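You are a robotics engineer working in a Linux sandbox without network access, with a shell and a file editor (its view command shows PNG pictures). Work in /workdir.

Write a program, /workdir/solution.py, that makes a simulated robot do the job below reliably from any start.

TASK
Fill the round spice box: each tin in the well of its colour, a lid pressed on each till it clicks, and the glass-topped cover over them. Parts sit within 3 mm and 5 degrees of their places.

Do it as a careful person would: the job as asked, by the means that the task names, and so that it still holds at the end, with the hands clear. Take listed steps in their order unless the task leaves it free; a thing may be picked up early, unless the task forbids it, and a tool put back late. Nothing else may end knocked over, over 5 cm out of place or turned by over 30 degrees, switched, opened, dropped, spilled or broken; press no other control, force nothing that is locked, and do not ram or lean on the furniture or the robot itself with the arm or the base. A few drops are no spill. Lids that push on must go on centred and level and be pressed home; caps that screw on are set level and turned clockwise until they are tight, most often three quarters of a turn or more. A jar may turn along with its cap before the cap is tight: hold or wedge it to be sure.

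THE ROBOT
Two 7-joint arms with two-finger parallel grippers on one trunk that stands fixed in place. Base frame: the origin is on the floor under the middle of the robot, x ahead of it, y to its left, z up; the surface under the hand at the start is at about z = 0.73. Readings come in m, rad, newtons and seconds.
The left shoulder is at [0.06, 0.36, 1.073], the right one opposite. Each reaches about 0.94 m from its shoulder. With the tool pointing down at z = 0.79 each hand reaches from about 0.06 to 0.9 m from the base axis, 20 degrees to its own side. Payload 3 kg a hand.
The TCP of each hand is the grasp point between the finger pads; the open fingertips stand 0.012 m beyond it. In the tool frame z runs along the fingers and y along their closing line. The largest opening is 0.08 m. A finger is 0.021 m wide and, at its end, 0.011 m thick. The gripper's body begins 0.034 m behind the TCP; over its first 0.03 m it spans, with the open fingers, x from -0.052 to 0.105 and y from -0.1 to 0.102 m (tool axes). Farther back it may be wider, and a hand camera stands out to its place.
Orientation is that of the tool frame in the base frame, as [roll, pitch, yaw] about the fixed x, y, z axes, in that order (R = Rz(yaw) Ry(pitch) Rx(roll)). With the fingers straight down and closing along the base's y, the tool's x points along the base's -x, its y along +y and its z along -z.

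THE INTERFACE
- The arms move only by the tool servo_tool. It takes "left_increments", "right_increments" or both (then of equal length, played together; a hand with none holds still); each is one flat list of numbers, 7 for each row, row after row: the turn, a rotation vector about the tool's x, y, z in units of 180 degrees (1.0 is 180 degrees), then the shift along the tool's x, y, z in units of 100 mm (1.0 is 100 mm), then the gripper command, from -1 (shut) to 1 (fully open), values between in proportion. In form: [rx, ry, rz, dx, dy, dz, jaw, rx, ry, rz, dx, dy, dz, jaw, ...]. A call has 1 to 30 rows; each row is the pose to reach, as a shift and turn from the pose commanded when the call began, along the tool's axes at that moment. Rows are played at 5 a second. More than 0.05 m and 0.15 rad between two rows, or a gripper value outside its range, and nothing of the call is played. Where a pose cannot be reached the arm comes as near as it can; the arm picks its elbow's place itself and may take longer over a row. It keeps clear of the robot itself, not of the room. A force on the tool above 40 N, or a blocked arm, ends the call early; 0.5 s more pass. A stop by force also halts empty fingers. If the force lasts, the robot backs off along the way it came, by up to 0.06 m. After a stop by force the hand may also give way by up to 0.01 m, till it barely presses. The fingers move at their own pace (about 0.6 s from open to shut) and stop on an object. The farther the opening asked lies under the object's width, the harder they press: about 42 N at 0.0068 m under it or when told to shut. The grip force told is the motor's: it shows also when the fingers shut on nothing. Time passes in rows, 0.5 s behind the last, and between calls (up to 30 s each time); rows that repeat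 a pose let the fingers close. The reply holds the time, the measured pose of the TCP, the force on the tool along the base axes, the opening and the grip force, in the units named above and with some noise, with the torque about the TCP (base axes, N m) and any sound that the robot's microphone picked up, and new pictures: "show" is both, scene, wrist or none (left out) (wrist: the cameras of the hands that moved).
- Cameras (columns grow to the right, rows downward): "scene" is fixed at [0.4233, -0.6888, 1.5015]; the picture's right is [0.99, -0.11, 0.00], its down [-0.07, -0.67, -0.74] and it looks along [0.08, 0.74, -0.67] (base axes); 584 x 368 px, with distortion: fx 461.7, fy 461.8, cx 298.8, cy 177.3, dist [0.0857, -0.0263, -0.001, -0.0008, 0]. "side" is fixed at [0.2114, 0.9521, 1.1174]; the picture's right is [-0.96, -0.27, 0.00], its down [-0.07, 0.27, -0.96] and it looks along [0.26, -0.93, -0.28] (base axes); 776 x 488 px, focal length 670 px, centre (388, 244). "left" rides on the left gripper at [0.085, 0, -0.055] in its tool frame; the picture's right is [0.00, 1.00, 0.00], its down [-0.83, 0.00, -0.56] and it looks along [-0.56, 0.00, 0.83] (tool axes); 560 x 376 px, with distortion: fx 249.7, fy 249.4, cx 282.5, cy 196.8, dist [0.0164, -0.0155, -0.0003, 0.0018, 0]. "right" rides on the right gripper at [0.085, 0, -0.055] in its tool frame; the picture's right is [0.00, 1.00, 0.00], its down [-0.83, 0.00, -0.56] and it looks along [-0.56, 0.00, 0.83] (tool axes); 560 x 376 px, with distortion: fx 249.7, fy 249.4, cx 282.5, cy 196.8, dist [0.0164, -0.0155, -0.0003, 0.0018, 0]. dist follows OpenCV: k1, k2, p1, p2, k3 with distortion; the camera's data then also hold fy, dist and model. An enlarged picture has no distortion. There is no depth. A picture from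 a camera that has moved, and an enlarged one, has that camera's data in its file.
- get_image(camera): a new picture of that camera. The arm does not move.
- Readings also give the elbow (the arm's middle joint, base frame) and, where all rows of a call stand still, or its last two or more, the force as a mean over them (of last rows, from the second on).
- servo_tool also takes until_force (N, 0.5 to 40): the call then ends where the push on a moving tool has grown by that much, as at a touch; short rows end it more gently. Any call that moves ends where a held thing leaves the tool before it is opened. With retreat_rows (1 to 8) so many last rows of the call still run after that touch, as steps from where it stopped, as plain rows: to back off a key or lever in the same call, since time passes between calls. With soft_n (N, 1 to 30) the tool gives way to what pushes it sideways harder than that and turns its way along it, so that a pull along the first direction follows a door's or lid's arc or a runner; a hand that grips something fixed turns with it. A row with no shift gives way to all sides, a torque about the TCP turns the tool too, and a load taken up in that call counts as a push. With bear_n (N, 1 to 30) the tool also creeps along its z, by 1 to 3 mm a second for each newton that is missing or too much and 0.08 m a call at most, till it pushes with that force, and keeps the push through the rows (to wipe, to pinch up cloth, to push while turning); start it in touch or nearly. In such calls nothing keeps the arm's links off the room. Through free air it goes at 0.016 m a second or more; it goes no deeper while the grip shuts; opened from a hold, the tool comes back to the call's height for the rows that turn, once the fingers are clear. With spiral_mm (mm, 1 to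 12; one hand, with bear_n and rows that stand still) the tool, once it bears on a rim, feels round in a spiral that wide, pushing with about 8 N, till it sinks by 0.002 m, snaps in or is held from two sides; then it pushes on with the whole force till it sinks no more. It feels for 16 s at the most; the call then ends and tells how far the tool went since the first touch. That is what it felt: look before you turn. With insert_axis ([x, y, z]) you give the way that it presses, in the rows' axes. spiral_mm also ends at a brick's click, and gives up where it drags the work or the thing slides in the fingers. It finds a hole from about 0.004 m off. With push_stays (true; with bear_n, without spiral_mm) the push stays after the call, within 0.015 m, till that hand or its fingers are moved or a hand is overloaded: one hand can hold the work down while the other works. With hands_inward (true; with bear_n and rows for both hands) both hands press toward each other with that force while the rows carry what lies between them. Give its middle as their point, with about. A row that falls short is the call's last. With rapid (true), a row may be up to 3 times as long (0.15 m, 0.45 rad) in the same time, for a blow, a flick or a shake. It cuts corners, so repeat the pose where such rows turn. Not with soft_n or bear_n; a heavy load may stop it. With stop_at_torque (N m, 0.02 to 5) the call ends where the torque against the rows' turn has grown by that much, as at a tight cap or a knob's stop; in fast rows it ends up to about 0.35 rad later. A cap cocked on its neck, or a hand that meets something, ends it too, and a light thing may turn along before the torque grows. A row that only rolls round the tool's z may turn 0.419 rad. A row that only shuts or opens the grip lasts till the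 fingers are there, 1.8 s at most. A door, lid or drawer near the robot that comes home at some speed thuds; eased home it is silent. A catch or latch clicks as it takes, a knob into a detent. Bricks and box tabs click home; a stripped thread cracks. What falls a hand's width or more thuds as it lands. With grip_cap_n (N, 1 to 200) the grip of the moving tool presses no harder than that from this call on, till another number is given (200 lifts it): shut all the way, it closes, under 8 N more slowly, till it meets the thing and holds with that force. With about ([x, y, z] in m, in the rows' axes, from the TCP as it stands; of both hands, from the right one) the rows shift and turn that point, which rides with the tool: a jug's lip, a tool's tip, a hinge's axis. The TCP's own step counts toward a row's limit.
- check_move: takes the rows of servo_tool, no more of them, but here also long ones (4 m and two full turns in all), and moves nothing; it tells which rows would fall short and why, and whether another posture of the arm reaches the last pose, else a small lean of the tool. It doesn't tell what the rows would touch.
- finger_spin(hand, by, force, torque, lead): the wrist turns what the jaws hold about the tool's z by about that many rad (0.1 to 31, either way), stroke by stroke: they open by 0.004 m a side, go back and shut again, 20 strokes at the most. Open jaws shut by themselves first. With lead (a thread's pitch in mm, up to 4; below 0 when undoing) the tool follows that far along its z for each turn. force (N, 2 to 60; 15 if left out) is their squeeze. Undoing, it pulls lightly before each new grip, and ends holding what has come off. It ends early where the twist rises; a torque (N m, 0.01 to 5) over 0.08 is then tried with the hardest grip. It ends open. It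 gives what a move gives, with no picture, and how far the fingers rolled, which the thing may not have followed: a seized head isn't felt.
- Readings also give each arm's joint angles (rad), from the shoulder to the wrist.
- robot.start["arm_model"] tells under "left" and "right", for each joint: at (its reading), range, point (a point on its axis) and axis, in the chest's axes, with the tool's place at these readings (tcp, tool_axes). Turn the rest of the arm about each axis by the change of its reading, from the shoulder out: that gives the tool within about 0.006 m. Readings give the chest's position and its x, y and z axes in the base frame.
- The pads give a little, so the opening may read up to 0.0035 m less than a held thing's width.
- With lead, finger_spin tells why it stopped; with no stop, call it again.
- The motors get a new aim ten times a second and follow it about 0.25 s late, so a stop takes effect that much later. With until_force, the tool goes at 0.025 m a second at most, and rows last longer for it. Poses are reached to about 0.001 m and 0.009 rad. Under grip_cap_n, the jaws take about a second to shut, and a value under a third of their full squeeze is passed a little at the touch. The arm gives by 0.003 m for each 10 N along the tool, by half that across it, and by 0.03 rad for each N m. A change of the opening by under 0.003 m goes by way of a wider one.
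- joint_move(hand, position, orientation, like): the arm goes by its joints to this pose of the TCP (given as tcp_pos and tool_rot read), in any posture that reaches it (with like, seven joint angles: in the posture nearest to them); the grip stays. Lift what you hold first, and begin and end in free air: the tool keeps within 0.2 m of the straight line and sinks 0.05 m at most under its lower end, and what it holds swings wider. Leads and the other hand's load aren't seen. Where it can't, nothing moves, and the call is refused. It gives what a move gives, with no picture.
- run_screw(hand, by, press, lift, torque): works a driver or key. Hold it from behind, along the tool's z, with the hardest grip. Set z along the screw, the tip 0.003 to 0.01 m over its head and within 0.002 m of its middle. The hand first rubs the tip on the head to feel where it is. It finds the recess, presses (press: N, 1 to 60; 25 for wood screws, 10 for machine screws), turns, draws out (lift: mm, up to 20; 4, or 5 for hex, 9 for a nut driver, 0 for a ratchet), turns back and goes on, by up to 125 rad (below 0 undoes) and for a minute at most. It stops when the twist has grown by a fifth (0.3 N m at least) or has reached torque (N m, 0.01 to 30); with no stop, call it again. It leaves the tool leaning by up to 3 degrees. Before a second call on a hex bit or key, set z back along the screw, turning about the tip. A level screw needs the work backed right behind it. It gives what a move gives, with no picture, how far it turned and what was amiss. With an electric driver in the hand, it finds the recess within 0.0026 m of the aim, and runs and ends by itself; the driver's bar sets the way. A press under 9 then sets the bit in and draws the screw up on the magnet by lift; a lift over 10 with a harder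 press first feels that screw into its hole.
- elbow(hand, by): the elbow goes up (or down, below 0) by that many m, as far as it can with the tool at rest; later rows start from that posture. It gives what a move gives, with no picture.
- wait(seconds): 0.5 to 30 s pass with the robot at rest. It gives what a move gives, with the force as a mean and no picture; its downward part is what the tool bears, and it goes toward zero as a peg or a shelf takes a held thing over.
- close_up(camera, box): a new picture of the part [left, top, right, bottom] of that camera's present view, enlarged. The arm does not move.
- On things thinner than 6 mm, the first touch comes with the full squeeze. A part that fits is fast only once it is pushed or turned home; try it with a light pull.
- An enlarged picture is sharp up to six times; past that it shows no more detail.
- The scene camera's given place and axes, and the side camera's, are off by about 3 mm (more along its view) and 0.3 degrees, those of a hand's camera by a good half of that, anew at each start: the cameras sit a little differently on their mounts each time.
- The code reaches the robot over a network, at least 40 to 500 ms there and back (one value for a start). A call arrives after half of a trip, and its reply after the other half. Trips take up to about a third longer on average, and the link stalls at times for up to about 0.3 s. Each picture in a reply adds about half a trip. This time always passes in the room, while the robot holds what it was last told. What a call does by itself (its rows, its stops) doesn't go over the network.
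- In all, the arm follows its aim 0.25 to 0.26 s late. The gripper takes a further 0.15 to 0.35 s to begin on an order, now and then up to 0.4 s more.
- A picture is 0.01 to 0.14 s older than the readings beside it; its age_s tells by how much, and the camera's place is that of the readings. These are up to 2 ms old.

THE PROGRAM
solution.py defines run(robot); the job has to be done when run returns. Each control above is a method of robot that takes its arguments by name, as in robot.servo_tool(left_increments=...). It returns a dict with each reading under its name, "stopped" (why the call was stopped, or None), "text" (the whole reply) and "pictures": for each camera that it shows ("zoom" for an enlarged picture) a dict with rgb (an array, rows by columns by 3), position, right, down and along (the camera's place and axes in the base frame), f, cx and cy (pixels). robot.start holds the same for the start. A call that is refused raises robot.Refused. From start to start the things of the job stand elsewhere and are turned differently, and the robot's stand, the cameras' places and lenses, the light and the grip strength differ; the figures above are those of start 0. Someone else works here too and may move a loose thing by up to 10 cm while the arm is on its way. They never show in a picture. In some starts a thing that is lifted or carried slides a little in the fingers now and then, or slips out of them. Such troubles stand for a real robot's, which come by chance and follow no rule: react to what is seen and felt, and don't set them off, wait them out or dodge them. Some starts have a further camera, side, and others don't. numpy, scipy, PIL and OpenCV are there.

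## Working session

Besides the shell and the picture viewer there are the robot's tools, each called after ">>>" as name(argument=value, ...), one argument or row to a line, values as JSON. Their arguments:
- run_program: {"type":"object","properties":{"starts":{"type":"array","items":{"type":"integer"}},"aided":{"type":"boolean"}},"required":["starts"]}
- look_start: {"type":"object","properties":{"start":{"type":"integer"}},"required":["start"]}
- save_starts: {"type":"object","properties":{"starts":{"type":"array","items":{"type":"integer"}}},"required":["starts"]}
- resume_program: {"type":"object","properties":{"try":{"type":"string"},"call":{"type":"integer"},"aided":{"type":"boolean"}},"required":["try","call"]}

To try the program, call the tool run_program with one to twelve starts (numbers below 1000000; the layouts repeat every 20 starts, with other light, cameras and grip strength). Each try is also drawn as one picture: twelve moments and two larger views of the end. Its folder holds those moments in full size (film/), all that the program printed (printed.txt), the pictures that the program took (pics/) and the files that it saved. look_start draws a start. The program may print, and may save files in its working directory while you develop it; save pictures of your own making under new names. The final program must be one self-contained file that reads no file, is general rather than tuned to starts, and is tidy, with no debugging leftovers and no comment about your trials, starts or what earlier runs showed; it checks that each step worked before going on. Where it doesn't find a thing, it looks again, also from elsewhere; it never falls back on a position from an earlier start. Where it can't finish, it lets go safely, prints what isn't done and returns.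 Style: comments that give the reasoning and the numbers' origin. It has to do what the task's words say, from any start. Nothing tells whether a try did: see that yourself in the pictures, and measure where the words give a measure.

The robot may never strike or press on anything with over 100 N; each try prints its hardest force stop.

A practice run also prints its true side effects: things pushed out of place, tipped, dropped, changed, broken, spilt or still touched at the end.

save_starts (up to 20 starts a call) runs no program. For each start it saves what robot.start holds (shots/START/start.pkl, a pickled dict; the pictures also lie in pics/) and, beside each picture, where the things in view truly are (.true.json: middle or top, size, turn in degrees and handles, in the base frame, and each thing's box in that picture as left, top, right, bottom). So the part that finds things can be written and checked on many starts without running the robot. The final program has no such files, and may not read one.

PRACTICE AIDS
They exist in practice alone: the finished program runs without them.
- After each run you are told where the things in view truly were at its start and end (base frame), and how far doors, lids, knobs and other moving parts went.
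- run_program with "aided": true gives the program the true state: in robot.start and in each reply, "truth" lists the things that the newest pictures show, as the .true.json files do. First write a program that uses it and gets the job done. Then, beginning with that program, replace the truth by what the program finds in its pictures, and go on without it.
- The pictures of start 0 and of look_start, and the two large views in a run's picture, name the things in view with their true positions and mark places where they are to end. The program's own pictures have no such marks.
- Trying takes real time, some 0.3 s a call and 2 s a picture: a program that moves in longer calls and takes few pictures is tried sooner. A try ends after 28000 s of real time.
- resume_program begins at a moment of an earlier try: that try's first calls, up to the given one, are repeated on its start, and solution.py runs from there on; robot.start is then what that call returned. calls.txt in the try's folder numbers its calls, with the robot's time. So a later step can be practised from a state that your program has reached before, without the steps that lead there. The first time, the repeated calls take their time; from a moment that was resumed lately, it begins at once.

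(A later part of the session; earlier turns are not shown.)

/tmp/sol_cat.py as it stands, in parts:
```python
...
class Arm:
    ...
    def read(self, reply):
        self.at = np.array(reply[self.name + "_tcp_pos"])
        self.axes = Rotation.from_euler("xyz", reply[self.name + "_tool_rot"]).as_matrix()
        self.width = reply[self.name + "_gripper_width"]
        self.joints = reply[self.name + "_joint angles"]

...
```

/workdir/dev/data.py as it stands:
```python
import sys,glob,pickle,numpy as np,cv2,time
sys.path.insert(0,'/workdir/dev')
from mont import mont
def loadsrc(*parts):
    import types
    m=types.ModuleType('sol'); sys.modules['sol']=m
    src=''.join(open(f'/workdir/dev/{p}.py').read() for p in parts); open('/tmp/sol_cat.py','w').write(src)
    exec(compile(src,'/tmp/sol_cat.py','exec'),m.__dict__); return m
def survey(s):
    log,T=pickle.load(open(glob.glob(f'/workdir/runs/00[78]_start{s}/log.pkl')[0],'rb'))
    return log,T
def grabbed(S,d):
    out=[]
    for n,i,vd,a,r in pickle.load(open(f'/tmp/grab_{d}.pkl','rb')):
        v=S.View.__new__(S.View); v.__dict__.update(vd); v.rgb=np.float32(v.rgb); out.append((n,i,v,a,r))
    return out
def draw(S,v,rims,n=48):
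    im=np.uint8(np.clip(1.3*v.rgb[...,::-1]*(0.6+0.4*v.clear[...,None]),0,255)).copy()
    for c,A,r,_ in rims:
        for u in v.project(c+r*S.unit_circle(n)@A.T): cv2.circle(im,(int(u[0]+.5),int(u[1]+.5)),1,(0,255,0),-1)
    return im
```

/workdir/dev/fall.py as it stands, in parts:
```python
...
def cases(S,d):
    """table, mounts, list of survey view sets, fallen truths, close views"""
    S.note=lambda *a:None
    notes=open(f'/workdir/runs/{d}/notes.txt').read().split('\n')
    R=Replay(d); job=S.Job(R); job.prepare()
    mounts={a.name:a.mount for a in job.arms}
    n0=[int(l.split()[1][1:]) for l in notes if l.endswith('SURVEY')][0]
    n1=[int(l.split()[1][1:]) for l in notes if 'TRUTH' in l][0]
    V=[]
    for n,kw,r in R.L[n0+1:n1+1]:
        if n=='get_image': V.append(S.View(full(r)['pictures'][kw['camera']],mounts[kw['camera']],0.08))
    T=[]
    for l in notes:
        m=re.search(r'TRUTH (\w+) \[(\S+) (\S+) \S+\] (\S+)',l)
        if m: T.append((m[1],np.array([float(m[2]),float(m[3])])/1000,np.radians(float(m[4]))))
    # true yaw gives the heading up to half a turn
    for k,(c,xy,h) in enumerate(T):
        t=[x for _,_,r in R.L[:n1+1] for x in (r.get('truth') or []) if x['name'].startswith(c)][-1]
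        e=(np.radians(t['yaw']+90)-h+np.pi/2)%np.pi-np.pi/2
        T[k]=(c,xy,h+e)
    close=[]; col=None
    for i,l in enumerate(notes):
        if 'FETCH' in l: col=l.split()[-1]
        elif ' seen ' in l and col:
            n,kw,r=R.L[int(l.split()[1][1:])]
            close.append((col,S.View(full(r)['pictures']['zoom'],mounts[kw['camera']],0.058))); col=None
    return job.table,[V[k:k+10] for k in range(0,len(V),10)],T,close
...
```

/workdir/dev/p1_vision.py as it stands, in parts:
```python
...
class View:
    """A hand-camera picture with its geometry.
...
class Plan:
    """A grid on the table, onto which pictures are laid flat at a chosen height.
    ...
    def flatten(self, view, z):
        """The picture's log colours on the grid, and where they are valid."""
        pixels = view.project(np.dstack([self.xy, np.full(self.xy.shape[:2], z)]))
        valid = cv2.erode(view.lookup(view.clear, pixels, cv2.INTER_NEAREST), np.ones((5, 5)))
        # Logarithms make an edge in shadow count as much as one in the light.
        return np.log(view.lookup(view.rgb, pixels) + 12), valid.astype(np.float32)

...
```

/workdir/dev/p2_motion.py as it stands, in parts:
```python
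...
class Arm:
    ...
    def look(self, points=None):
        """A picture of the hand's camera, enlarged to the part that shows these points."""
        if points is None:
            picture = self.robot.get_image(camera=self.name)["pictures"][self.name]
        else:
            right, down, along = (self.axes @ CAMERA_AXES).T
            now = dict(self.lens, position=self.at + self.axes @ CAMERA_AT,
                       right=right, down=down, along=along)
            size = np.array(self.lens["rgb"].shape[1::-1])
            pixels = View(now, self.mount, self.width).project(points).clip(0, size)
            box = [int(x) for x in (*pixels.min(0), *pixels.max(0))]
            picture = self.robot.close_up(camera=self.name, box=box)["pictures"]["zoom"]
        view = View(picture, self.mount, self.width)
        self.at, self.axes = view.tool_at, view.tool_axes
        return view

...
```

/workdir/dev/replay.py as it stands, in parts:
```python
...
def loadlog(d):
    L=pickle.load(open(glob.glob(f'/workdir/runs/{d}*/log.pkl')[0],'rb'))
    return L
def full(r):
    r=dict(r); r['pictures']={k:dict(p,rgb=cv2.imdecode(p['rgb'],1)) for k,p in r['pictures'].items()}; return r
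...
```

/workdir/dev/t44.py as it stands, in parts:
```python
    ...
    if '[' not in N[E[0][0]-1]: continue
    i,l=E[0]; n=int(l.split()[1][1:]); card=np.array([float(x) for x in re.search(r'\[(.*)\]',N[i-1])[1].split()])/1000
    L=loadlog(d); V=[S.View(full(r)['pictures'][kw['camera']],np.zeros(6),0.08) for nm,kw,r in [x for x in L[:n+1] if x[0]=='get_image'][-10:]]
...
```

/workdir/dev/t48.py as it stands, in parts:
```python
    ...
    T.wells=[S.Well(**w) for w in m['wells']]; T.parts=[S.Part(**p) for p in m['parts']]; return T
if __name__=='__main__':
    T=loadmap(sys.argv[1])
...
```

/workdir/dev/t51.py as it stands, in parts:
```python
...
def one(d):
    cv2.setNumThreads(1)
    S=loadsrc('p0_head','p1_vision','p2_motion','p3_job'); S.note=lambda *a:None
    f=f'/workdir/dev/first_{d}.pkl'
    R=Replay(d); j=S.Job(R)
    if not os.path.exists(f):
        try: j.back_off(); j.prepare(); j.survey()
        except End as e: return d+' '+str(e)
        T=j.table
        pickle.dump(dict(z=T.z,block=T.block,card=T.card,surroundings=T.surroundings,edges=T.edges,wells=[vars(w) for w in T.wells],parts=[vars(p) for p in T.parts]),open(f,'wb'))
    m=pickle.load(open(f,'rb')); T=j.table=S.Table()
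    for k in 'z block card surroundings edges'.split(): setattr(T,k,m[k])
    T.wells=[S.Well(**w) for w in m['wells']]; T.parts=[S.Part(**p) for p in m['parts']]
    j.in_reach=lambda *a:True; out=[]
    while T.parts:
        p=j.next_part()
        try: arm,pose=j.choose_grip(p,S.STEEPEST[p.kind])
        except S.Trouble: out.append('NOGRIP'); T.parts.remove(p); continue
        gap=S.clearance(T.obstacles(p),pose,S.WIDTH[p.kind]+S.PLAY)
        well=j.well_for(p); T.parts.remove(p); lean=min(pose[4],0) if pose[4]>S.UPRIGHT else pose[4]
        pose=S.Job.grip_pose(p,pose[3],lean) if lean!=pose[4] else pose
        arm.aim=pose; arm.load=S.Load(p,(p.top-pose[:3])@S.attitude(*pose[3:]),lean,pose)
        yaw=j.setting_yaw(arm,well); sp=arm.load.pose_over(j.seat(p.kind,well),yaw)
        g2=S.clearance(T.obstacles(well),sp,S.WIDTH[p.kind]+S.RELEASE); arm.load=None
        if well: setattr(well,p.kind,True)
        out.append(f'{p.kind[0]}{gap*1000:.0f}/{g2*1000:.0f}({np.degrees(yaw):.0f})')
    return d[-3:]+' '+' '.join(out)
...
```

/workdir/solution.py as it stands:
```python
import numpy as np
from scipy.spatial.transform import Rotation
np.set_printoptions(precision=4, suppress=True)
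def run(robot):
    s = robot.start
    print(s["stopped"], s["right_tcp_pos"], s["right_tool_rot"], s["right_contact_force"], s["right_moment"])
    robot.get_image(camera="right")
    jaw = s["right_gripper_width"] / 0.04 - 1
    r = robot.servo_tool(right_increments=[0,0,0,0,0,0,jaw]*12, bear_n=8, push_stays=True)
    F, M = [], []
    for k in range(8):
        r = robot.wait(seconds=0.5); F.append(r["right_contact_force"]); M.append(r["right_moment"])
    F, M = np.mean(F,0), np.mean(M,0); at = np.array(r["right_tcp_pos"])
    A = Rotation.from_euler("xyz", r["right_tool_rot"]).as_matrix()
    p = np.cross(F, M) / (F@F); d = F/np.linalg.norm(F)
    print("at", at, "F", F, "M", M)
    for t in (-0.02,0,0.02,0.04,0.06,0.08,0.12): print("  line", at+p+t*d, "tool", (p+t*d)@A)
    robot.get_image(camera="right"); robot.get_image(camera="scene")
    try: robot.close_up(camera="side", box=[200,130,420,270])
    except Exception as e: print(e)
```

```bash
cd /workdir; cp dev/final_v4.py solution.py; head -20 runs/036_start199/notes.txt; grep -n "grip lid" runs/036_start199/notes.txt; grep -n -B6 -A3 TROUBLE runs/036_start185/notes.txt runs/036_start191/notes.txt | cut -c1-200; cat dev/replay.py
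```

```text
22 #12 card 0.96 [697.50 -127.00 0.00]
38 #18 mount right [1.84 1.43 1.18] 729.87 0.04
58 #25 mount left [0.15 1.77 -2.38] 729.02 0.03
96 #46 card 0.90 [701.00 -122.50 -8.73]
96 #46 edges 195.00 367.00 -337.00
96 #46 block 0.83 [440.00 -76.00 525.96] turn [1.78 5.43 5.38 6.23 5.06 5.14] tins [0.12 0.10 0.08 0.14 0.26 0.17 0.17] lids [-0.06 0.02 -0.03 0.07 -0.12 0.01 -0.06]
96 #46 cover 1 [0.88]
96 #46 lid 7 [0.97, 0.96, 0.96, 0.95, 0.94, 0.91, 0.88]
96 #46 tin 7 [0.83, 0.81, 0.74, 0.73, 0.73, 0.65, 0.62, 0.47, 0.45]
96 #47 grip tin green [0.446 0.089] left [0.000 0.000] 13.60 0
113 #49 seen [-0.43 -0.83]
113 #49 shade green [-0.06 -0.10 -0.00]
121 #52 gripped [0.22 -0.84 -5.82] 44.40
128 #56 load [-0.88 0.27 -0.23] -0.01 0.98
128 #56 block fits 0.60 0.71
128 #56 block [1.22 0.37 1.27]
132 #58   miss [0.10 0.26] 
134 #59   miss [-0.30 -0.04] 
140 #60   press True False [0.52 -0.16 0.66]
143 #63 left at [0.32 -0.50]
87:345 #160 grip lid None [0.622 0.089] left [25.00 0.00] 8.71 0
96:377 #176 grip lid None [0.617 0.009] left [0.000 0.000] 9.19 0
105:415 #193 grip lid None [0.595 -0.093] right [-10.00 -2.86] 8.20 0
114:446 #209 grip lid None [0.623 -0.166] right [0.000 0.000] 15.38 0
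123:479 #225 grip lid None [0.631 -0.271] right [0.000 0.000] 14.00 0
132:512 #241 grip lid None [0.731 -0.393] right [80.00 2.86] 8.55 0
141:549 #257 grip lid None [0.625 -0.420] right [0.000 0.000] 8.02 0
runs/036_start185/notes.txt-166-507 #297   miss [1.05 -0.20] 
runs/036_start185/notes.txt-167-509 #298   miss [-0.05 1.00] 
runs/036_start185/notes.txt-168-513 #299   press True True [0.75 0.20 0.52]
runs/036_start185/notes.txt-169-516 #302 left at [-0.29 0.10]
runs/036_start185/notes.txt-170-516 #303 grip lid None [0.662 -0.292] right [0.000 0.000] 14.00 0
runs/036_start185/notes.txt-171-520 #305 seen [0.42 -1.36]
runs/036_start185/notes.txt:172:525 #307 TROUBLE the hand touched something beside a lid
runs/036_start185/notes.txt-173-557 #330 card 0.87 [733.00 -1.00 17.45]
runs/036_start185/notes.txt-174-557 #330 edges 211.00 345.00 -358.00
runs/036_start185/notes.txt-175-557 #330 block 0.94 [500.50 39.50 581.55] turn [3.01 4.65 4.74 5.29 4.54 4.72] tins [0.86 0.83 0.78 0.80 0.84 0.72 0.78] lids [0.99 0.98 0.95 0.97 0.97 0.42 0.96]
--
runs/036_start185/notes.txt-185-587 #342   miss [-0.39 -0.39] 
runs/036_start185/notes.txt-186-590 #343   press True True [1.01 0.38 0.59]
runs/036_start185/notes.txt-187-593 #346 left at [-0.01 -0.11]
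runs/036_start185/notes.txt-188-593 #347 grip cover None [0.532 -0.213] right [0.000 0.000] 50.00 0
runs/036_start185/notes.txt-189-596 #349 seen [1.31 0.77]
runs/036_start185/notes.txt-190-602 #352 gripped [-0.01 -0.42 23.80] 27.30
runs/036_start185/notes.txt:191:604 #353 TROUBLE the cover slipped out of the right hand
runs/036_start185/notes.txt-192-637 #377 card 0.87 [733.50 -1.00 17.45]
runs/036_start185/notes.txt-193-637 #377 edges 211.00 346.00 -358.00
runs/036_start185/notes.txt-194-637 #377 block 0.97 [501.00 39.50 581.55] turn [3.17 4.52 4.66 5.05 4.44 4.67] tins [0.82 0.80 0.80 0.84 0.85 0.79 0.77] lids [0.99 0.98 0.97 0.98 0.98 0.98 0.93]
--
runs/036_start191/notes.txt-84-283 #155   miss [-0.07 0.49] 
runs/036_start191/notes.txt-85-289 #156   press True False [0.71 -0.59 0.74]
runs/036_start191/notes.txt-86-291 #159 left at [0.43 -0.23]
runs/036_start191/notes.txt-87-291 #160 grip lid None [0.730 0.341] left [-60.00 0.00] 9.47 0
runs/036_start191/notes.txt-88-296 #162 seen [-0.09 0.13]
runs/036_start191/notes.txt-89-303 #165 gripped [0.23 0.26 3.44] 0.10
runs/036_start191/notes.txt:90:303 #165 TROUBLE the fingers didn't close on a lid
runs/036_start191/notes.txt-91-335 #188 card 0.84 [704.50 65.00 -17.45]
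runs/036_start191/notes.txt-92-335 #188 edges 191.00 330.00 -373.00
runs/036_start191/notes.txt-93-335 #188 block 0.68 [446.50 93.50 383.05] turn [2.98 4.73 4.98 5.51 4.87 4.91] tins [0.76 0.64 0.68 0.66 0.73 0.64 0.60] lids [0.32 0.40 0.33 0.33 0.29 0.43 0.11]
from data import *
def loadlog(d):
    L=pickle.load(open(glob.glob(f'/workdir/runs/{d}*/log.pkl')[0],'rb'))
    return L
def full(r):
    r=dict(r); r['pictures']={k:dict(p,rgb=cv2.imdecode(p['rgb'],1)) for k,p in r['pictures'].items()}; return r
class End(Exception): pass
class Replay:
    replaying=True
    class Refused(Exception): pass
    def __init__(s,d,stop=10**9):
        s.L=loadlog(d); s.i=0; s.start=full(s.L[0][2]); s.stop=stop
    def __getattr__(s,n):
        def call(**kw):
            s.i+=1
            if s.i>=len(s.L) or s.i>s.stop: raise End('end')
            if s.L[s.i][0]!=n: raise End(f'diverged at {s.i}: {n} vs {s.L[s.i][0]}')
            return full(s.L[s.i][2])
        return call
```

```bash
cd /workdir; cat dev/p1_vision.py | sed -n 1,260p
```

```text
# ------------------------------------------------------------------ pictures

class View:
    """A hand-camera picture with its geometry.

    mount is the correction to the camera's given pose: a shift and a rotation
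    vector in the camera's own axes.
    """

    def __init__(self, picture, mount, opening):
        self.rgb = picture["rgb"].astype(np.float32)
        self.focal = np.array([picture["f"], picture.get("fy", picture["f"])])
        self.centre = np.array([picture["cx"], picture["cy"]]) - 0.5
        self.dist = picture.get("dist", np.zeros(5))
        self.given_at = np.array(picture["position"])
        self.given_axes = Rotation.from_matrix(np.column_stack(
            [picture["right"], picture["down"], picture["along"]])).as_matrix()
        self.set_mount(mount)
        self.clear = np.zeros(self.rgb.shape[:2], np.uint8)
        self.clear[3:-3, 3:-3] = 1
        self.tool_axes = self.given_axes @ CAMERA_AXES.T
        self.tool_at = self.given_at - self.tool_axes @ CAMERA_AT
        # The fingers are masked out, with 1.5 mm to spare for the mount's error.
        for low, high in finger_boxes(opening):
            box = corners(np.minimum(low, high) - 0.0015, np.maximum(low, high) + 0.0015)
            self.hide(self.tool_at + box @ self.tool_axes.T)

    def set_mount(self, mount):
        self.at = self.given_at + self.given_axes @ mount[:3]
        self.axes = self.given_axes @ Rotation.from_rotvec(mount[3:]).as_matrix()

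    def within(self, origin, axes):
        """The same view, in a frame with this origin and these axes."""
        other = copy.copy(self)
        other.at, other.axes = (self.at - origin) @ axes, axes.T @ self.axes
        return other

    def without(self, bodies):
        """The same view with these convex bodies masked."""
        other = copy.copy(self)
        other.clear = self.clear.copy()
        for body in bodies:
            other.hide(body)
        return other

    def project(self, points):
        q = (points - self.at) @ self.axes
        depth = np.maximum(q[..., 2], 1e-3)
        x, y = q[..., 0] / depth, q[..., 1] / depth
        k1, k2, p1, p2, k3 = self.dist
        r2 = np.minimum(x * x + y * y, 3.0)     # the lens model only holds in view
        gain = 1 + r2 * (k1 + r2 * (k2 + r2 * k3))
        bent = np.stack([x * gain + 2 * p1 * x * y + p2 * (r2 + 2 * x * x),
                         y * gain + p1 * (r2 + 2 * y * y) + 2 * p2 * x * y], axis=-1)
        return bent * self.focal + self.centre

    def hide(self, points):
        """Mask what lies behind the convex body with these corners."""
        points = points[(points - self.at) @ self.axes[:, 2] > 0.005]
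        if len(points) > 2:
            pixels = np.clip(self.project(points), -2e4, 2e4).astype(np.int32)
            cv2.fillConvexPoly(self.clear, cv2.convexHull(pixels), 0)

    @staticmethod
    def lookup(image, pixels, mode=cv2.INTER_LINEAR):
        grid = pixels.astype(np.float32).reshape(-1, pixels.shape[-2], 2)
        values = cv2.remap(image, grid, None, mode)
        return values.reshape(pixels.shape[:-1] + image.shape[2:])

    def colours(self, points):
        return self.lookup(self.rgb, self.project(points))

    def sees(self, points):
        return self.lookup(self.clear, self.project(points), cv2.INTER_NEAREST) > 0


class Plan:
    """A grid on the table, onto which pictures are laid flat at a chosen height.

    A level rim of known size is a circle of known size there, in every view.
    """

    def __init__(self, low, high, cell):
        self.cell = cell
        self.xy = np.stack(np.meshgrid(np.arange(low[0], high[0], cell),
                                       np.arange(low[1], high[1], cell), indexing="ij"), axis=-1)

    def flatten(self, view, z):
        """The picture's log colours on the grid, and where they are valid."""
        pixels = view.project(np.dstack([self.xy, np.full(self.xy.shape[:2], z)]))
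        valid = cv2.erode(view.lookup(view.clear, pixels, cv2.INTER_NEAREST), np.ones((5, 5)))
        # Logarithms make an edge in shadow count as much as one in the light.
        return np.log(view.lookup(view.rgb, pixels) + 12), valid.astype(np.float32)

    def round_sum(self, radius, layers, order):
        """For every cell, the mean over the circle round it of a field's radial part.

        order 0 is a plain value, 1 a vector and 2 a direction in doubled angles.
        """
        n = int(radius / self.cell) + 2
        i, j = np.mgrid[-n:n + 1, -n:n + 1]
        ring = np.maximum(0, 1 - abs(np.hypot(i, j) - radius / self.cell))
        angle = order * np.arctan2(j, i)
        return sum(cv2.filter2D(layer, -1, np.float32(ring * wave / ring.sum()),
                                borderType=cv2.BORDER_CONSTANT)
                   for layer, wave in zip(layers, (np.cos(angle), np.sin(angle))))

    def fields(self, view, z, kinds):
        """Where the flattened picture is valid, and for each kind of rim a field and its order."""
        image, valid = self.flatten(view, z)
        image = cv2.GaussianBlur(image, (0, 0), 0.7)
        di, dj = np.gradient(image, axis=(0, 1))
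        fields = []
        for kind in kinds:
            # Each field is scaled to length one where it is well above the grain
            # (2 to 3 % a cell), so that one bright glint can't pass for a rim.
            if kind == "edge":
                a, b = (di * di - dj * dj).sum(2), 2 * (di * dj).sum(2)
                length, order = (di * di + dj * dj).sum(2) + 0.05 ** 2, 2
            elif kind == "line":
                dii, dij = np.gradient(di[..., 2])
                djj = np.gradient(dj[..., 2], axis=1)
                a, b = (djj - dii) * (dii + djj < 0), -2 * dij * (dii + djj < 0)
                length, order = np.sqrt(a * a + b * b + 0.02 ** 2), 2
            else:
                a, b = di @ STEPS[kind], dj @ STEPS[kind]
                length, order = np.sqrt(a * a + b * b + 0.03 ** 2), 1
            fields.append(([a * valid / length, b * valid / length], order))
        return valid, fields

    def rim_score(self, view, z, rims):
        """How well the rims fit round each cell (1 at best), and the share in view."""
        radii, kinds = zip(*rims)
        valid, fields = self.fields(view, z, kinds)
        return (sum(self.round_sum(radius, *field) for radius, field in zip(radii, fields)) / len(rims),
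                sum(self.round_sum(radius, [valid], 0) for radius in radii) / len(rims))

    def joint_score(self, views, z, rims):
        """The mean score over the views; only a rim at this height fits in all of them."""
        score = share = 0
        for view in views:
            s, n = self.rim_score(view, z, rims)
            score, share = score + s, share + n
        return score / np.maximum(share, min(1.5, 0.8 * len(views)))

    def peaks(self, score, least, window=0.03):
        """Scores above least that are the best in a window round them, with their places; best first."""
        top = (score == ndimage.maximum_filter(score, round(window / self.cell))) & (score > least)
        order = np.argsort(-score[top])
        return list(zip(score[top][order], self.xy[top][order]))

    def value(self, score, points):
        index = np.moveaxis((points[..., :2] - self.xy[0, 0]) / self.cell, -1, 0)
        return ndimage.map_coordinates(score, index, order=1)


# How each part's top shows. Steel is the only bright thing in the blue channel:
# going outward, blue makes a thin "line", or it "rise"s or "fall"s. At "wood" the
# picture turns redder, and an "edge" is a step in any colour.
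STEPS = {"rise": np.float32([0, 0, 1]), "fall": np.float32([0, 0, -1]), "wood": np.float32([2, -2, 0])}
RIMS = {"tin": [(RIM_R, "line")],
        "far tin": [(RIM_R, "line"), (0.0222, "edge")],     # from afar the thin line is blurred
        "lid": [(WINDOW_R, "rise"), (LID_TOP_R, "fall")],
        "well": [(RING_R, "edge")],
        "cover": [(GLASS_R, "wood")]}
# For exact work only a sharp rim will do; a rounded one shifts with the line of sight.
SHARP_RIM = {"tin": (RIM_R, "line"), "lid": (WINDOW_R, "edge"),
             "well": (RING_R, "edge"), "cover": (GLASS_R, "wood")}


# ------------------------------------------------------------ exact measuring

def robust_fit(residuals, guess, spread, noise):
    """Least squares that shrugs off outliers; spread is how well each guess is known."""
    def cost(x):
        r = residuals(guess + x * spread) / noise
        return np.concatenate([np.sign(r) * np.sqrt(np.log1p(r * r)), x])
    return guess + least_squares(cost, np.zeros(len(guess)), max_nfev=40).x * spread


def rim_response(view, points, outward, kind, offsets, blur):
    """The strength of a rim of this kind at these offsets outward from the points."""
    image = np.log(view.colours(points[:, None] + outward[:, None] * offsets[:, None]) + 12)
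    step = offsets[1] - offsets[0]
    sigma, order = blur / step, 2 if kind == "line" else 1
    slope = ndimage.gaussian_filter1d(image - image[:, :1], sigma, axis=1, order=order,
                                      mode="nearest") * sigma ** order
    if kind == "edge":
        return np.linalg.norm(slope, axis=2)
    return -slope[..., 2] if kind == "line" else slope @ STEPS[kind]


def fit_rims(view, model, guess, spread, bands=(0.0014, 0.0008, 0.0006), noise=0.00015):
    """Fit circles to the picture's edges. model(x) gives (centre, axes, radius, kind) for each.

    Returns x, the share of the rims in view that fits, and the rims' share in view.
    """
    circle, offsets = unit_circle(72), np.arange(-30, 31) * 1e-4
    x, spread = np.array(guess, float), np.array(spread, float)

    def rim_points(x):
        return np.vstack([centre + radius * circle @ axes.T for centre, axes, radius, _ in model(x)])

    for band in bands:
        planes, found, seen = [], [], []
        for centre, axes, radius, kind in model(x):
            outward = circle @ axes.T
            points = centre + radius * outward
            response = rim_response(view, points, outward, kind, offsets, 0.0004)
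            best = np.argmax(response * (abs(offsets) <= band), axis=1).clip(1, len(offsets) - 2)
            before, peak, after = (response[np.arange(len(best)), best + k] for k in (-1, 0, 1))
            # A parabola through the peak places the edge between two samples.
            between = 0.5 * (before - after) / np.minimum(before - 2 * peak + after, -1e-9)
            edge = points + outward * (offsets[best] + between.clip(-1, 1) * 1e-4)[:, None]
            # The true rim touches the plane through the camera and the edge's tangent.
            normal = np.cross(edge - view.at, np.cross(axes[:, 2], outward))
            planes.append(normal / np.linalg.norm(normal, axis=1, keepdims=True))
            seen.append(view.sees(points))
            found.append(seen[-1] & (peak > 0.012) & (peak >= before) & (peak >= after))
        planes, found, seen = np.vstack(planes), np.concatenate(found), np.concatenate(seen)
        if found.sum() < 12:
            return x, 0.0, seen.mean()

        def misses(x):
            return ((rim_points(x) - view.at) * planes).sum(1)[found]
        x = robust_fit(misses, x, spread, noise)
    return x, (abs(misses(x)) < 1.7 * noise).sum() / seen.sum(), seen.mean()


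def level_rims(kind, centre):
    return [(centre, np.eye(3), *SHARP_RIM[kind])]


def measure(view, kind, near, reach):
    """The middle of a level top of this kind within reach of near, or None."""
    border = reach + RIMS[kind][-1][0] + 0.005
    plan = Plan(near[:2] - border, near[:2] + border, 0.001)
    score = plan.joint_score([view], near[2], RIMS[kind])
    score[np.linalg.norm(plan.xy - near[:2], axis=2) > reach] = 0
    # A label's edge or a seam may score as well as the rim, so several peaks are fitted.
    # The radius is left a little free: it takes up half a millimetre of error in height.
    radius, shows = SHARP_RIM[kind]
    tries = [fit_rims(view, lambda x: [(at_height(x, near[2]), np.eye(3), x[2], shows)],
                      [*xy, radius], [0.002, 0.002, 0.005 * radius])
             for _, xy in plan.peaks(score, 0.3, window=0.005)[:3]]
    x, fits, seen = max(tries, key=lambda fit: fit[1], default=(None, 0, 0))
    return at_height(x, near[2]) if fits > 0.8 and seen > 0.4 else None


def measure_held(view, kind, top, lean):
    """How a part sits in the fingers: its top and its levelling lean, or None.

    The view is in the tool frame. A part that has slid can only have gone along
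    the pads and turned about the closing line, so these are searched.
    """
    def rims(x):
        return [(x[:3], attitude(0, x[3]).T, *SHARP_RIM[kind])]

    def fit(guess):
```

```bash
cd /workdir; cat dev/data.py | head -40; sed -n 260,510p dev/p1_vision.py; ls runs | tail -60 | tr '\n' ' '; ls runs/*/log.pkl | wc -l
```

```text
import sys,glob,pickle,numpy as np,cv2,time
sys.path.insert(0,'/workdir/dev')
from mont import mont
def loadsrc(*parts):
    import types
    m=types.ModuleType('sol'); sys.modules['sol']=m
    src=''.join(open(f'/workdir/dev/{p}.py').read() for p in parts); open('/tmp/sol_cat.py','w').write(src)
    exec(compile(src,'/tmp/sol_cat.py','exec'),m.__dict__); return m
def survey(s):
    log,T=pickle.load(open(glob.glob(f'/workdir/runs/00[78]_start{s}/log.pkl')[0],'rb'))
    return log,T
def grabbed(S,d):
    out=[]
    for n,i,vd,a,r in pickle.load(open(f'/tmp/grab_{d}.pkl','rb')):
        v=S.View.__new__(S.View); v.__dict__.update(vd); v.rgb=np.float32(v.rgb); out.append((n,i,v,a,r))
    return out
def draw(S,v,rims,n=48):
    im=np.uint8(np.clip(1.3*v.rgb[...,::-1]*(0.6+0.4*v.clear[...,None]),0,255)).copy()
    for c,A,r,_ in rims:
        for u in v.project(c+r*S.unit_circle(n)@A.T): cv2.circle(im,(int(u[0]+.5),int(u[1]+.5)),1,(0,255,0),-1)
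    return im
    def fit(guess):
        return fit_rims(view, rims, guess, [0.001, 0.001, 0.001, 0.02])[:2]

    def doubt(x):
        # A slide is mostly downward. The label's edge in front and the rim behind can
        # pass for a tin that has gone 1 cm aside and tipped, so that counts for less.
        return 15 * abs(x[0] - top[0]) + 0.6 * abs(x[3] - lean)

    x, fits = fit([*top, lean])
    if fits < 0.75:
        border, guesses = SHARP_RIM[kind][0] + 0.004, []
        # No step of the search may move the rim by more than 2 mm, or the fit won't catch it.
        plan = Plan((-border - 0.012, -border), (border + 0.012, border), min(border / 25, 0.0015))
        tips = np.linspace(-0.4, 0.4, 2 * round(0.4 * RADIUS[kind] / 0.002) + 1)
        for tip, sink in itertools.product(tips, np.arange(-0.006, 0.017, 0.002)):
            axes = attitude(0, lean + tip).T
            score = plan.joint_score([view.within(top, axes)], -sink, [SHARP_RIM[kind]])
            score[(abs(plan.xy) > (0.012, 1.5 * plan.cell)).any(2)] = 0
            cell = np.unravel_index(score.argmax(), score.shape)
            guess = (*(top + axes @ [*plan.xy[cell], -sink]), lean + tip)
            guesses.append((score[cell] - doubt(guess), guess))
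        found, better = max((fit(guess) for _, guess in sorted(guesses)[-8:]),
                            key=lambda f: f[1] - doubt(f[0]))
        # Some circle always fits a little better by chance; a slide must show clearly.
        if better > fits + 0.12:
            x, fits = found, better
    note("load", (x[:3] - top) * 1000, np.degrees(x[3] - lean), fits)
    if fits < 0.6:
        return None
    # The distance is told by the rim's size alone, which glints and bright spices
    # falsify by up to 1.5 %. A smaller change along the line of sight isn't believed.
    sight = (top - view.at) / np.linalg.norm(top - view.at)
    along = (x[:3] - top) @ sight
    return x[:3] - (along * sight if abs(along) < 0.002 else 0), x[3]


def fallen_outline(middles, headings, eye):
    """The edges that tins on their sides show to the eye: foot, band, rim and both sides.

    The result has nine points on each of these five edges, for each tin.
    """
    axis = np.column_stack([np.cos(headings), np.sin(headings), 0 * headings])
    aside = np.cross(axis, eye - middles)
    aside /= np.linalg.norm(aside, axis=1, keepdims=True)
    arc, wall, one = np.linspace(-1.2, 1.2, 9), np.linspace(0.002, BAND_H, 9), np.ones(9)
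    height = np.array([0 * one, BAND_H * one, TIN_H * one, wall, wall])
    angle = np.array([arc, arc, arc, -1.45 * one, 1.45 * one])
    points = np.stack([height - TIN_H / 2, TIN_R * np.sin(angle), TIN_R * np.cos(angle)], axis=-1)
    return middles[:, None, None] + points @ np.stack([axis, aside, np.cross(aside, axis)], axis=1)[:, None]


def find_fallen(views, near, reach, headings):
    """The top and heading of a tin on its side whose middle is within reach of near, or None."""
    plan = Plan(near[:2] - 0.07, near[:2] + 0.07, 0.0012)
    places = sheet(near - (reach, reach, 0), near + (reach, reach, 0), reach / 10)
    middles, headings = np.repeat(places, len(headings), axis=0), np.tile(headings, len(places))
    score = share = np.zeros((len(middles), 5))
    for view in views:
        valid, [((a, b), _)] = plan.fields(view, near[2], ["edge"])
        if valid.any():
            # The edges are laid flat, along the lines of sight, just as the picture is.
            rays = fallen_outline(middles, headings, view.at) - view.at
            flat = view.at + rays * (near[2] - view.at[2]) / rays[..., 2:]
            points, steps = (flat[:, :, 1:] + flat[:, :, :-1]) / 2, np.diff(flat, axis=2)
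            angle = 2 * np.arctan2(steps[..., 0], -steps[..., 1])
            fit = plan.value(a, points) * np.cos(angle) + plan.value(b, points) * np.sin(angle)
            score, share = score + fit.mean(2), share + plan.value(valid, points).mean(2)
    # The geometric mean wants every edge to fit. That of the band tells which end is open.
    score = np.exp(np.log((score / np.maximum(share, min(1.5, 0.8 * len(views)))).clip(0.05)).mean(1))
    best = score.argmax()
    note("fallen", score[best], middles[best][:2] * 1000, np.degrees(headings[best]))
    # A fallen tin scores about 0.65; a standing one, or anything else, under 0.4.
    if score[best] < 0.48:
        return None
    return middles[best] + TIN_H / 2 * about_z(headings[best])[:, 0], headings[best]


def unlike_wood(plan, views, z, bare):
    """How far each cell's hue is from that of the bare cells, in the view where it is nearest.

    Only what fills this level hides the wood in every view.
    """
    layers = []
    for view in views:
        image, valid = plan.flatten(view, z)
        hue, seen = image[..., ::2] - image[..., 1:2], valid > 0
        if (bare & seen).sum() > 5000:
            layers.append(np.ma.array(np.linalg.norm(hue - np.median(hue[bare & seen], axis=0), axis=2),
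                                      mask=~seen))
    return np.ma.stack(layers).min(0).filled(0) * bare if layers else 0.0 * bare


def well_places(pose):
    """The middles of the seven wells from above, for the block's pose (x, y, yaw)."""
    ring = WELL_PITCH * unit_circle(6) @ about_z(pose[2]).T
    return np.vstack([np.zeros(2), ring[:, :2]]) + pose[:2]


def block_rims(kind, pose, z):
    return [rim for place in well_places(pose) for rim in level_rims(kind, at_height(place, z))]


def best_pattern(plan, score, yaws):
    """The score and pose (x, y, yaw) of the best fit of the pattern of wells."""
    best = (-np.inf, None)
    for yaw in yaws:
        total = sum(cv2.warpAffine(score, np.float32([[1, 0, -dj], [0, 1, -di]]), score.shape[::-1])
                    for di, dj in well_places(np.array([0, 0, yaw])) / plan.cell) / 7
        cell = np.unravel_index(total.argmax(), total.shape)
        if total[cell] > best[0]:
            best = (total[cell], np.append(plan.xy[cell], yaw))
    return best


def measure_block(view, kind, pose, z):
    """The block's pose near this one, by its painted rings or by the lids on it, or None."""
    plan = Plan(pose[:2] - 0.12, pose[:2] + 0.12, 0.001)
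    score, _ = plan.rim_score(view, z, RIMS[kind])
    # With some wells hidden, the pattern would fit the others just as well one well over.
    score[np.linalg.norm(plan.xy[:, :, None] - well_places(pose), axis=3).min(2) > 0.025] = -1
    _, pose = best_pattern(plan, score, pose[2] + np.radians(np.arange(-10, 10.1, 1)))
    # The tins have 0.7 mm of play, so the lids keep less closely to the pattern.
    pose, fits, seen = fit_rims(view, lambda x: block_rims(kind, x, z), pose, [0.002, 0.002, 0.02],
                                *([(0.0018, 0.0014), 0.0006] if kind == "lid" else []))
    note("block fits", fits, seen)
    return pose if fits > 0.4 and seen > 0.08 else None


def ring_sightings(view, pose, z):
    """Where a view that isn't calibrated yet shows the painted rings: rays in its axes."""
    # A camera that sits up to 8 mm nearer or farther sees the block at another height.
    plan = Plan(pose[:2] - 0.115, pose[:2] + 0.115, 0.001)
    yaws = pose[2] + np.radians(np.arange(-2, 2.1, 0.5))
    _, pose, z = max(((*best_pattern(plan, plan.joint_score([view], h, RIMS["well"]), yaws), h)
                      for h in z + np.arange(-0.009, 0.01, 0.003)), key=lambda fit: fit[0])
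    (*pose, z), _, _ = fit_rims(view, lambda x: block_rims("well", x, x[3]),
                                [*pose, z], [0.002, 0.002, 0.02, 0.003])
    sightings = []
    for k, place in enumerate(well_places(np.array(pose))):
        xy, fits, seen = fit_rims(view, lambda x: level_rims("well", at_height(x, z)),
                                  place, [0.001, 0.001], bands=(0.0008, 0.0006))
        if fits > 0.4 and seen > 0.7:
            ray = (at_height(xy, z) - view.at) @ view.axes
            sightings.append((view, k, ray / np.linalg.norm(ray)))
    return sightings


def solve_mount(sightings, pose, table_z):
    """The mount correction and table height with which all sightings of the rings agree.

    Returns these, the block's pose, and the typical miss that is left.
    """
    def misses(x):
        wells = np.column_stack([well_places(x[6:9]), np.full(7, x[9] + BLOCK_H)])
        out = []
        for view, k, ray in sightings:
            view.set_mount(x[:6])
            out.append(np.cross((wells[k] - view.at) @ view.axes, ray))
        return np.concatenate(out)
    # A hand camera is off by about 2 mm and 0.2 degrees, says the robot's data.
    spread = np.array([0.002, 0.002, 0.004] + [0.0035] * 3 + [0.01, 0.01, 0.1, 0.002])
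    x = np.concatenate([np.zeros(6), pose, [table_z]])
    for noise in (0.001, 0.0001):
        x = robust_fit(misses, x, spread, noise)
    return x[:6], x[9], x[6:9], np.median(abs(misses(x)))


def find_card(plan, views, z, nearest):
    """The score and pose (x, y, yaw) of the card's foot, which lies beyond x = nearest.

    The foot is a step from wood to white that runs for the card's width and no farther.
    """
    rise = share = 0
    for view in views:
        image, valid = plan.flatten(view, z)
        slope = np.gradient(cv2.GaussianBlur(image[..., 2], (0, 0), 1.3), axis=0)
        rise, share = rise + valid * slope / np.hypot(slope, 0.04), share + valid
    rise = np.float32(rise / np.maximum(share, 1))
    n = int((CARD_WIDTH / 2 + 0.04) / plan.cell)
    i, j = np.mgrid[-(n // 4):n // 4 + 1, -n:n + 1] * plan.cell
    best = (-np.inf, None)
    for yaw in np.radians(np.arange(-10, 10.1, 0.5)):
        across, along = i * np.cos(yaw) + j * np.sin(yaw), j * np.cos(yaw) - i * np.sin(yaw)
        line = np.maximum(0, 1 - abs(across) / plan.cell)
        kernel = np.where(abs(along) < CARD_WIDTH / 2, line, -line)
        total = cv2.filter2D(rise, -1, np.float32(kernel / kernel.clip(0).sum()),
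                             borderType=cv2.BORDER_CONSTANT)
        total[plan.xy[..., 0] < nearest] = -1
        cell = np.unravel_index(total.argmax(), total.shape)
        if total[cell] > best[0]:
            best = (total[cell], np.append(plan.xy[cell], yaw))
    return best


def table_edge(views, start, outward, beside):
    """The point, going outward from start, at which the table's wood gives way to grey.

    It is looked for on parallel lines at the distances in beside, to the left.
    """
    line = start + np.arange(0, 0.25, 0.001)[:, None] * outward
    points = line[:, None] + beside[:, None] * np.cross(UP, outward)
    warmth = np.ma.hstack([np.ma.array(np.log(view.colours(points) + 5) @ (1, 0, -1), mask=~view.sees(points))
                           for view in views])
    warmth = np.ma.median(warmth, axis=1)
    # What no picture shows counts as lying beyond the edge.
    return line[np.argmax((warmth < (warmth[:20].mean() + warmth.min()) / 2).filled(True))]


# ------------------------------------------------------------------- colours

def shade(rgb):
    """Two colour ratios and the brightness, which counts less as shadows change it."""
    red, green, blue = np.log(np.asarray(rgb, float) + 5)
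    return np.array([red - green, blue - green, 0.6 * green])


def ring_shade(views, middle):
    points = middle + (RING_R - 0.0015) * unit_circle(48)
    samples = np.vstack([view.colours(points)[view.sees(points)] for view in views])
    return shade(np.median(samples, axis=0)) if len(samples) >= 12 else None


def wall_shade(views, foot):
    """The shade of a tin's wall below its label; views count by the pixels it fills."""
    shades, weights = [], []
    for view in views:
        ray = view.at - foot
        angle = np.arctan2(ray[1], ray[0]) + np.linspace(-0.8, 0.8, 9)
        arc = foot + TIN_R * np.column_stack([np.cos(angle), np.sin(angle), 0 * angle])
        points = arc + np.linspace(0.005, 0.017, 5)[:, None, None] * UP
        seen = view.sees(points)
        rows = np.linalg.norm(np.subtract(*view.project(points[[0, -1], 4])))
        if seen.mean() > 0.3 and rows > 2.5:
            shades.append(shade(np.median(view.colours(points)[seen], axis=0)))
            weights.append((rows * seen.mean()) ** 2)
    return np.average(shades, axis=0, weights=weights) if shades else None


def shade_costs(shades, names, surface):
    """How far each shade is from each colour. surface is 0 for rings and 1 for walls."""
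    return np.array([[0 if seen is None else np.linalg.norm(seen - shade(COLOURS[name][surface]))
                      for name in names] for seen in shades]).reshape(len(shades), len(names))


def name_colours(shades, names, surface):
    """Give each shade another of these names."""
    return [names[k] for k in linear_sum_assignment(shade_costs(shades, names, surface))[1]]
027_start175 027_start176 027_start177 027_start178 027_start179 028_start21 029_start21 029_start22 029_start23 030_start24 030_start25 030_start26 030_start27 030_start28 030_start29 031_start24 031_start25 031_start29 031_start30 031_start31 031_start32 032_start33 032_start34 032_start35 032_start36 032_start37 032_start38 033_start35 033_start39 033_start40 033_start41 033_start42 033_start43 034_start180 034_start181 034_start182 034_start183 034_start184 034_start185 034_start186 034_start187 034_start188 034_start189 035_start190 035_start191 035_start192 035_start193 035_start194 035_start195 035_start196 035_start197 035_start198 035_start199 036_start185 036_start191 036_start194 036_start199 037_start199 038_start199 039_start199 90
```

```bash
cd /workdir; ls runs/*/log.pkl | cut -d/ -f2 | tr '\n' ' '; cat > dev/t52.py <<'E'
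# basket: flatten the first survey's right-hand views at the rim's height
from replay import *
from multiprocessing import Pool
import os
def one(d):
    cv2.setNumThreads(1)
    S=loadsrc('p0_head','p1_vision','p2_motion','p3_job'); S.note=lambda *a:None
    notes=open(f'/workdir/runs/{d}/notes.txt').read().split('\n')
    import re
    cards=[l for l in notes if ' card ' in l]; edges=[l for l in notes if ' edges ' in l]
    n=int(edges[0].split()[1][1:]); card=[l for l in cards if f'#{n} ' in l][0]
    card=np.array(re.search(r'\[(.*)\]',card).group(1).split(),float)/1000
    far,left,right=np.array(edges[0].split()[3:],float)/1000+[card[0],card[1],card[1]]
    L=loadlog(d); views=[]
    for i in range(n-14,n+1):
        if L[i][0]=='get_image' and 'right' in L[i][2]['pictures']:
            views.append(S.View(full(L[i][2])['pictures']['right'],np.zeros(6),0.08))
    plan=S.Plan((far-0.42,right-0.16),(far+0.02,right+0.16),0.001)
    out=[]
    for v in views[:2]:
        im,valid=plan.flatten(v,0.73+0.033); im=np.uint8(np.clip((np.exp(im)-12)*1.4,0,255)[...,::-1]*(0.5+0.5*valid[...,None])).copy()
        for k,c in ((160,(255,0,0)),(115,(0,0,255)),(85,(0,0,255))): im[::4,k]=c
        im[420,::4]=(255,0,0)
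        out.append(im)
    im=np.hstack(out); cv2.putText(im,d[-3:],(5,20),0,0.6,(255,255,255),2)
    return im
if __name__=='__main__':
    ims=[one(d) for d in sys.argv[1:]]
    cv2.imwrite('/workdir/dev/v.png',np.vstack([np.hstack(ims[k:k+2]) for k in range(0,len(ims),2)]))
E
cd dev; python3 t52.py 036_start199 036_start185 036_start191 036_start194 032_start33 032_start36
```

```text
003_start0 005_start0 006_start0 007_start21 007_start22 007_start23 007_start24 007_start25 007_start26 007_start27 007_start28 007_start29 007_start30 007_start31 007_start32 008_start33 008_start34 008_start35 008_start36 008_start37 008_start38 008_start39 008_start40 010_start41 010_start42 010_start48 011_start43 011_start44 011_start45 011_start52 011_start55 011_start59 016_start63 016_start64 016_start65 016_start68 016_start72 018_start83 018_start85 018_start88 018_start92 018_start95 018_start99 019_start100 019_start101 019_start102 019_start105 019_start106 019_start107 019_start109 019_start110 019_start113 019_start115 022_start129 024_start141 024_start142 026_start143 026_start144 028_start21 029_start21 029_start22 029_start23 030_start24 030_start25 030_start26 030_start27 030_start28 030_start29 031_start24 031_start25 031_start29 031_start30 031_start31 031_start32 032_start33 032_start34 032_start35 032_start36 032_start37 032_start38 033_start35 033_start39 033_start40 033_start41 033_start42 033_start43 036_start185 036_start191 036_start194 036_start199 Traceback (most recent call last):
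  File "/workdir/dev/t52.py", line 29, in <module>
    cv2.imwrite('/workdir/dev/v.png',np.vstack([np.hstack(ims[k:k+2]) for k in range(0,len(ims),2)]))
                                                ~~~~~~~~~^^^^^^^^^^^^
    return _nx.concatenate(arrs, 1, dtype=dtype, casting=casting)
           ~~~~~~~~~~~~~~~^^^^^^^^^^^^^^^^^^^^^^^^^^^^^^^^^^^^^^^
ValueError: all the input array dimensions except for the concatenation axis must match exactly, but along dimension 0, the array at index 0 has size 440 and the array at index 1 has size 441
```

View /workdir/dev/v.png

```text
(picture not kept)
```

```bash
cd /workdir/dev; sed -i 's/out.append(im)/out.append(im[:440,:320])/' t52.py; python3 t52.py 036_start199 036_start185 036_start191 036_start194 032_start33 032_start36 && echo ok
```

```text
ok
```

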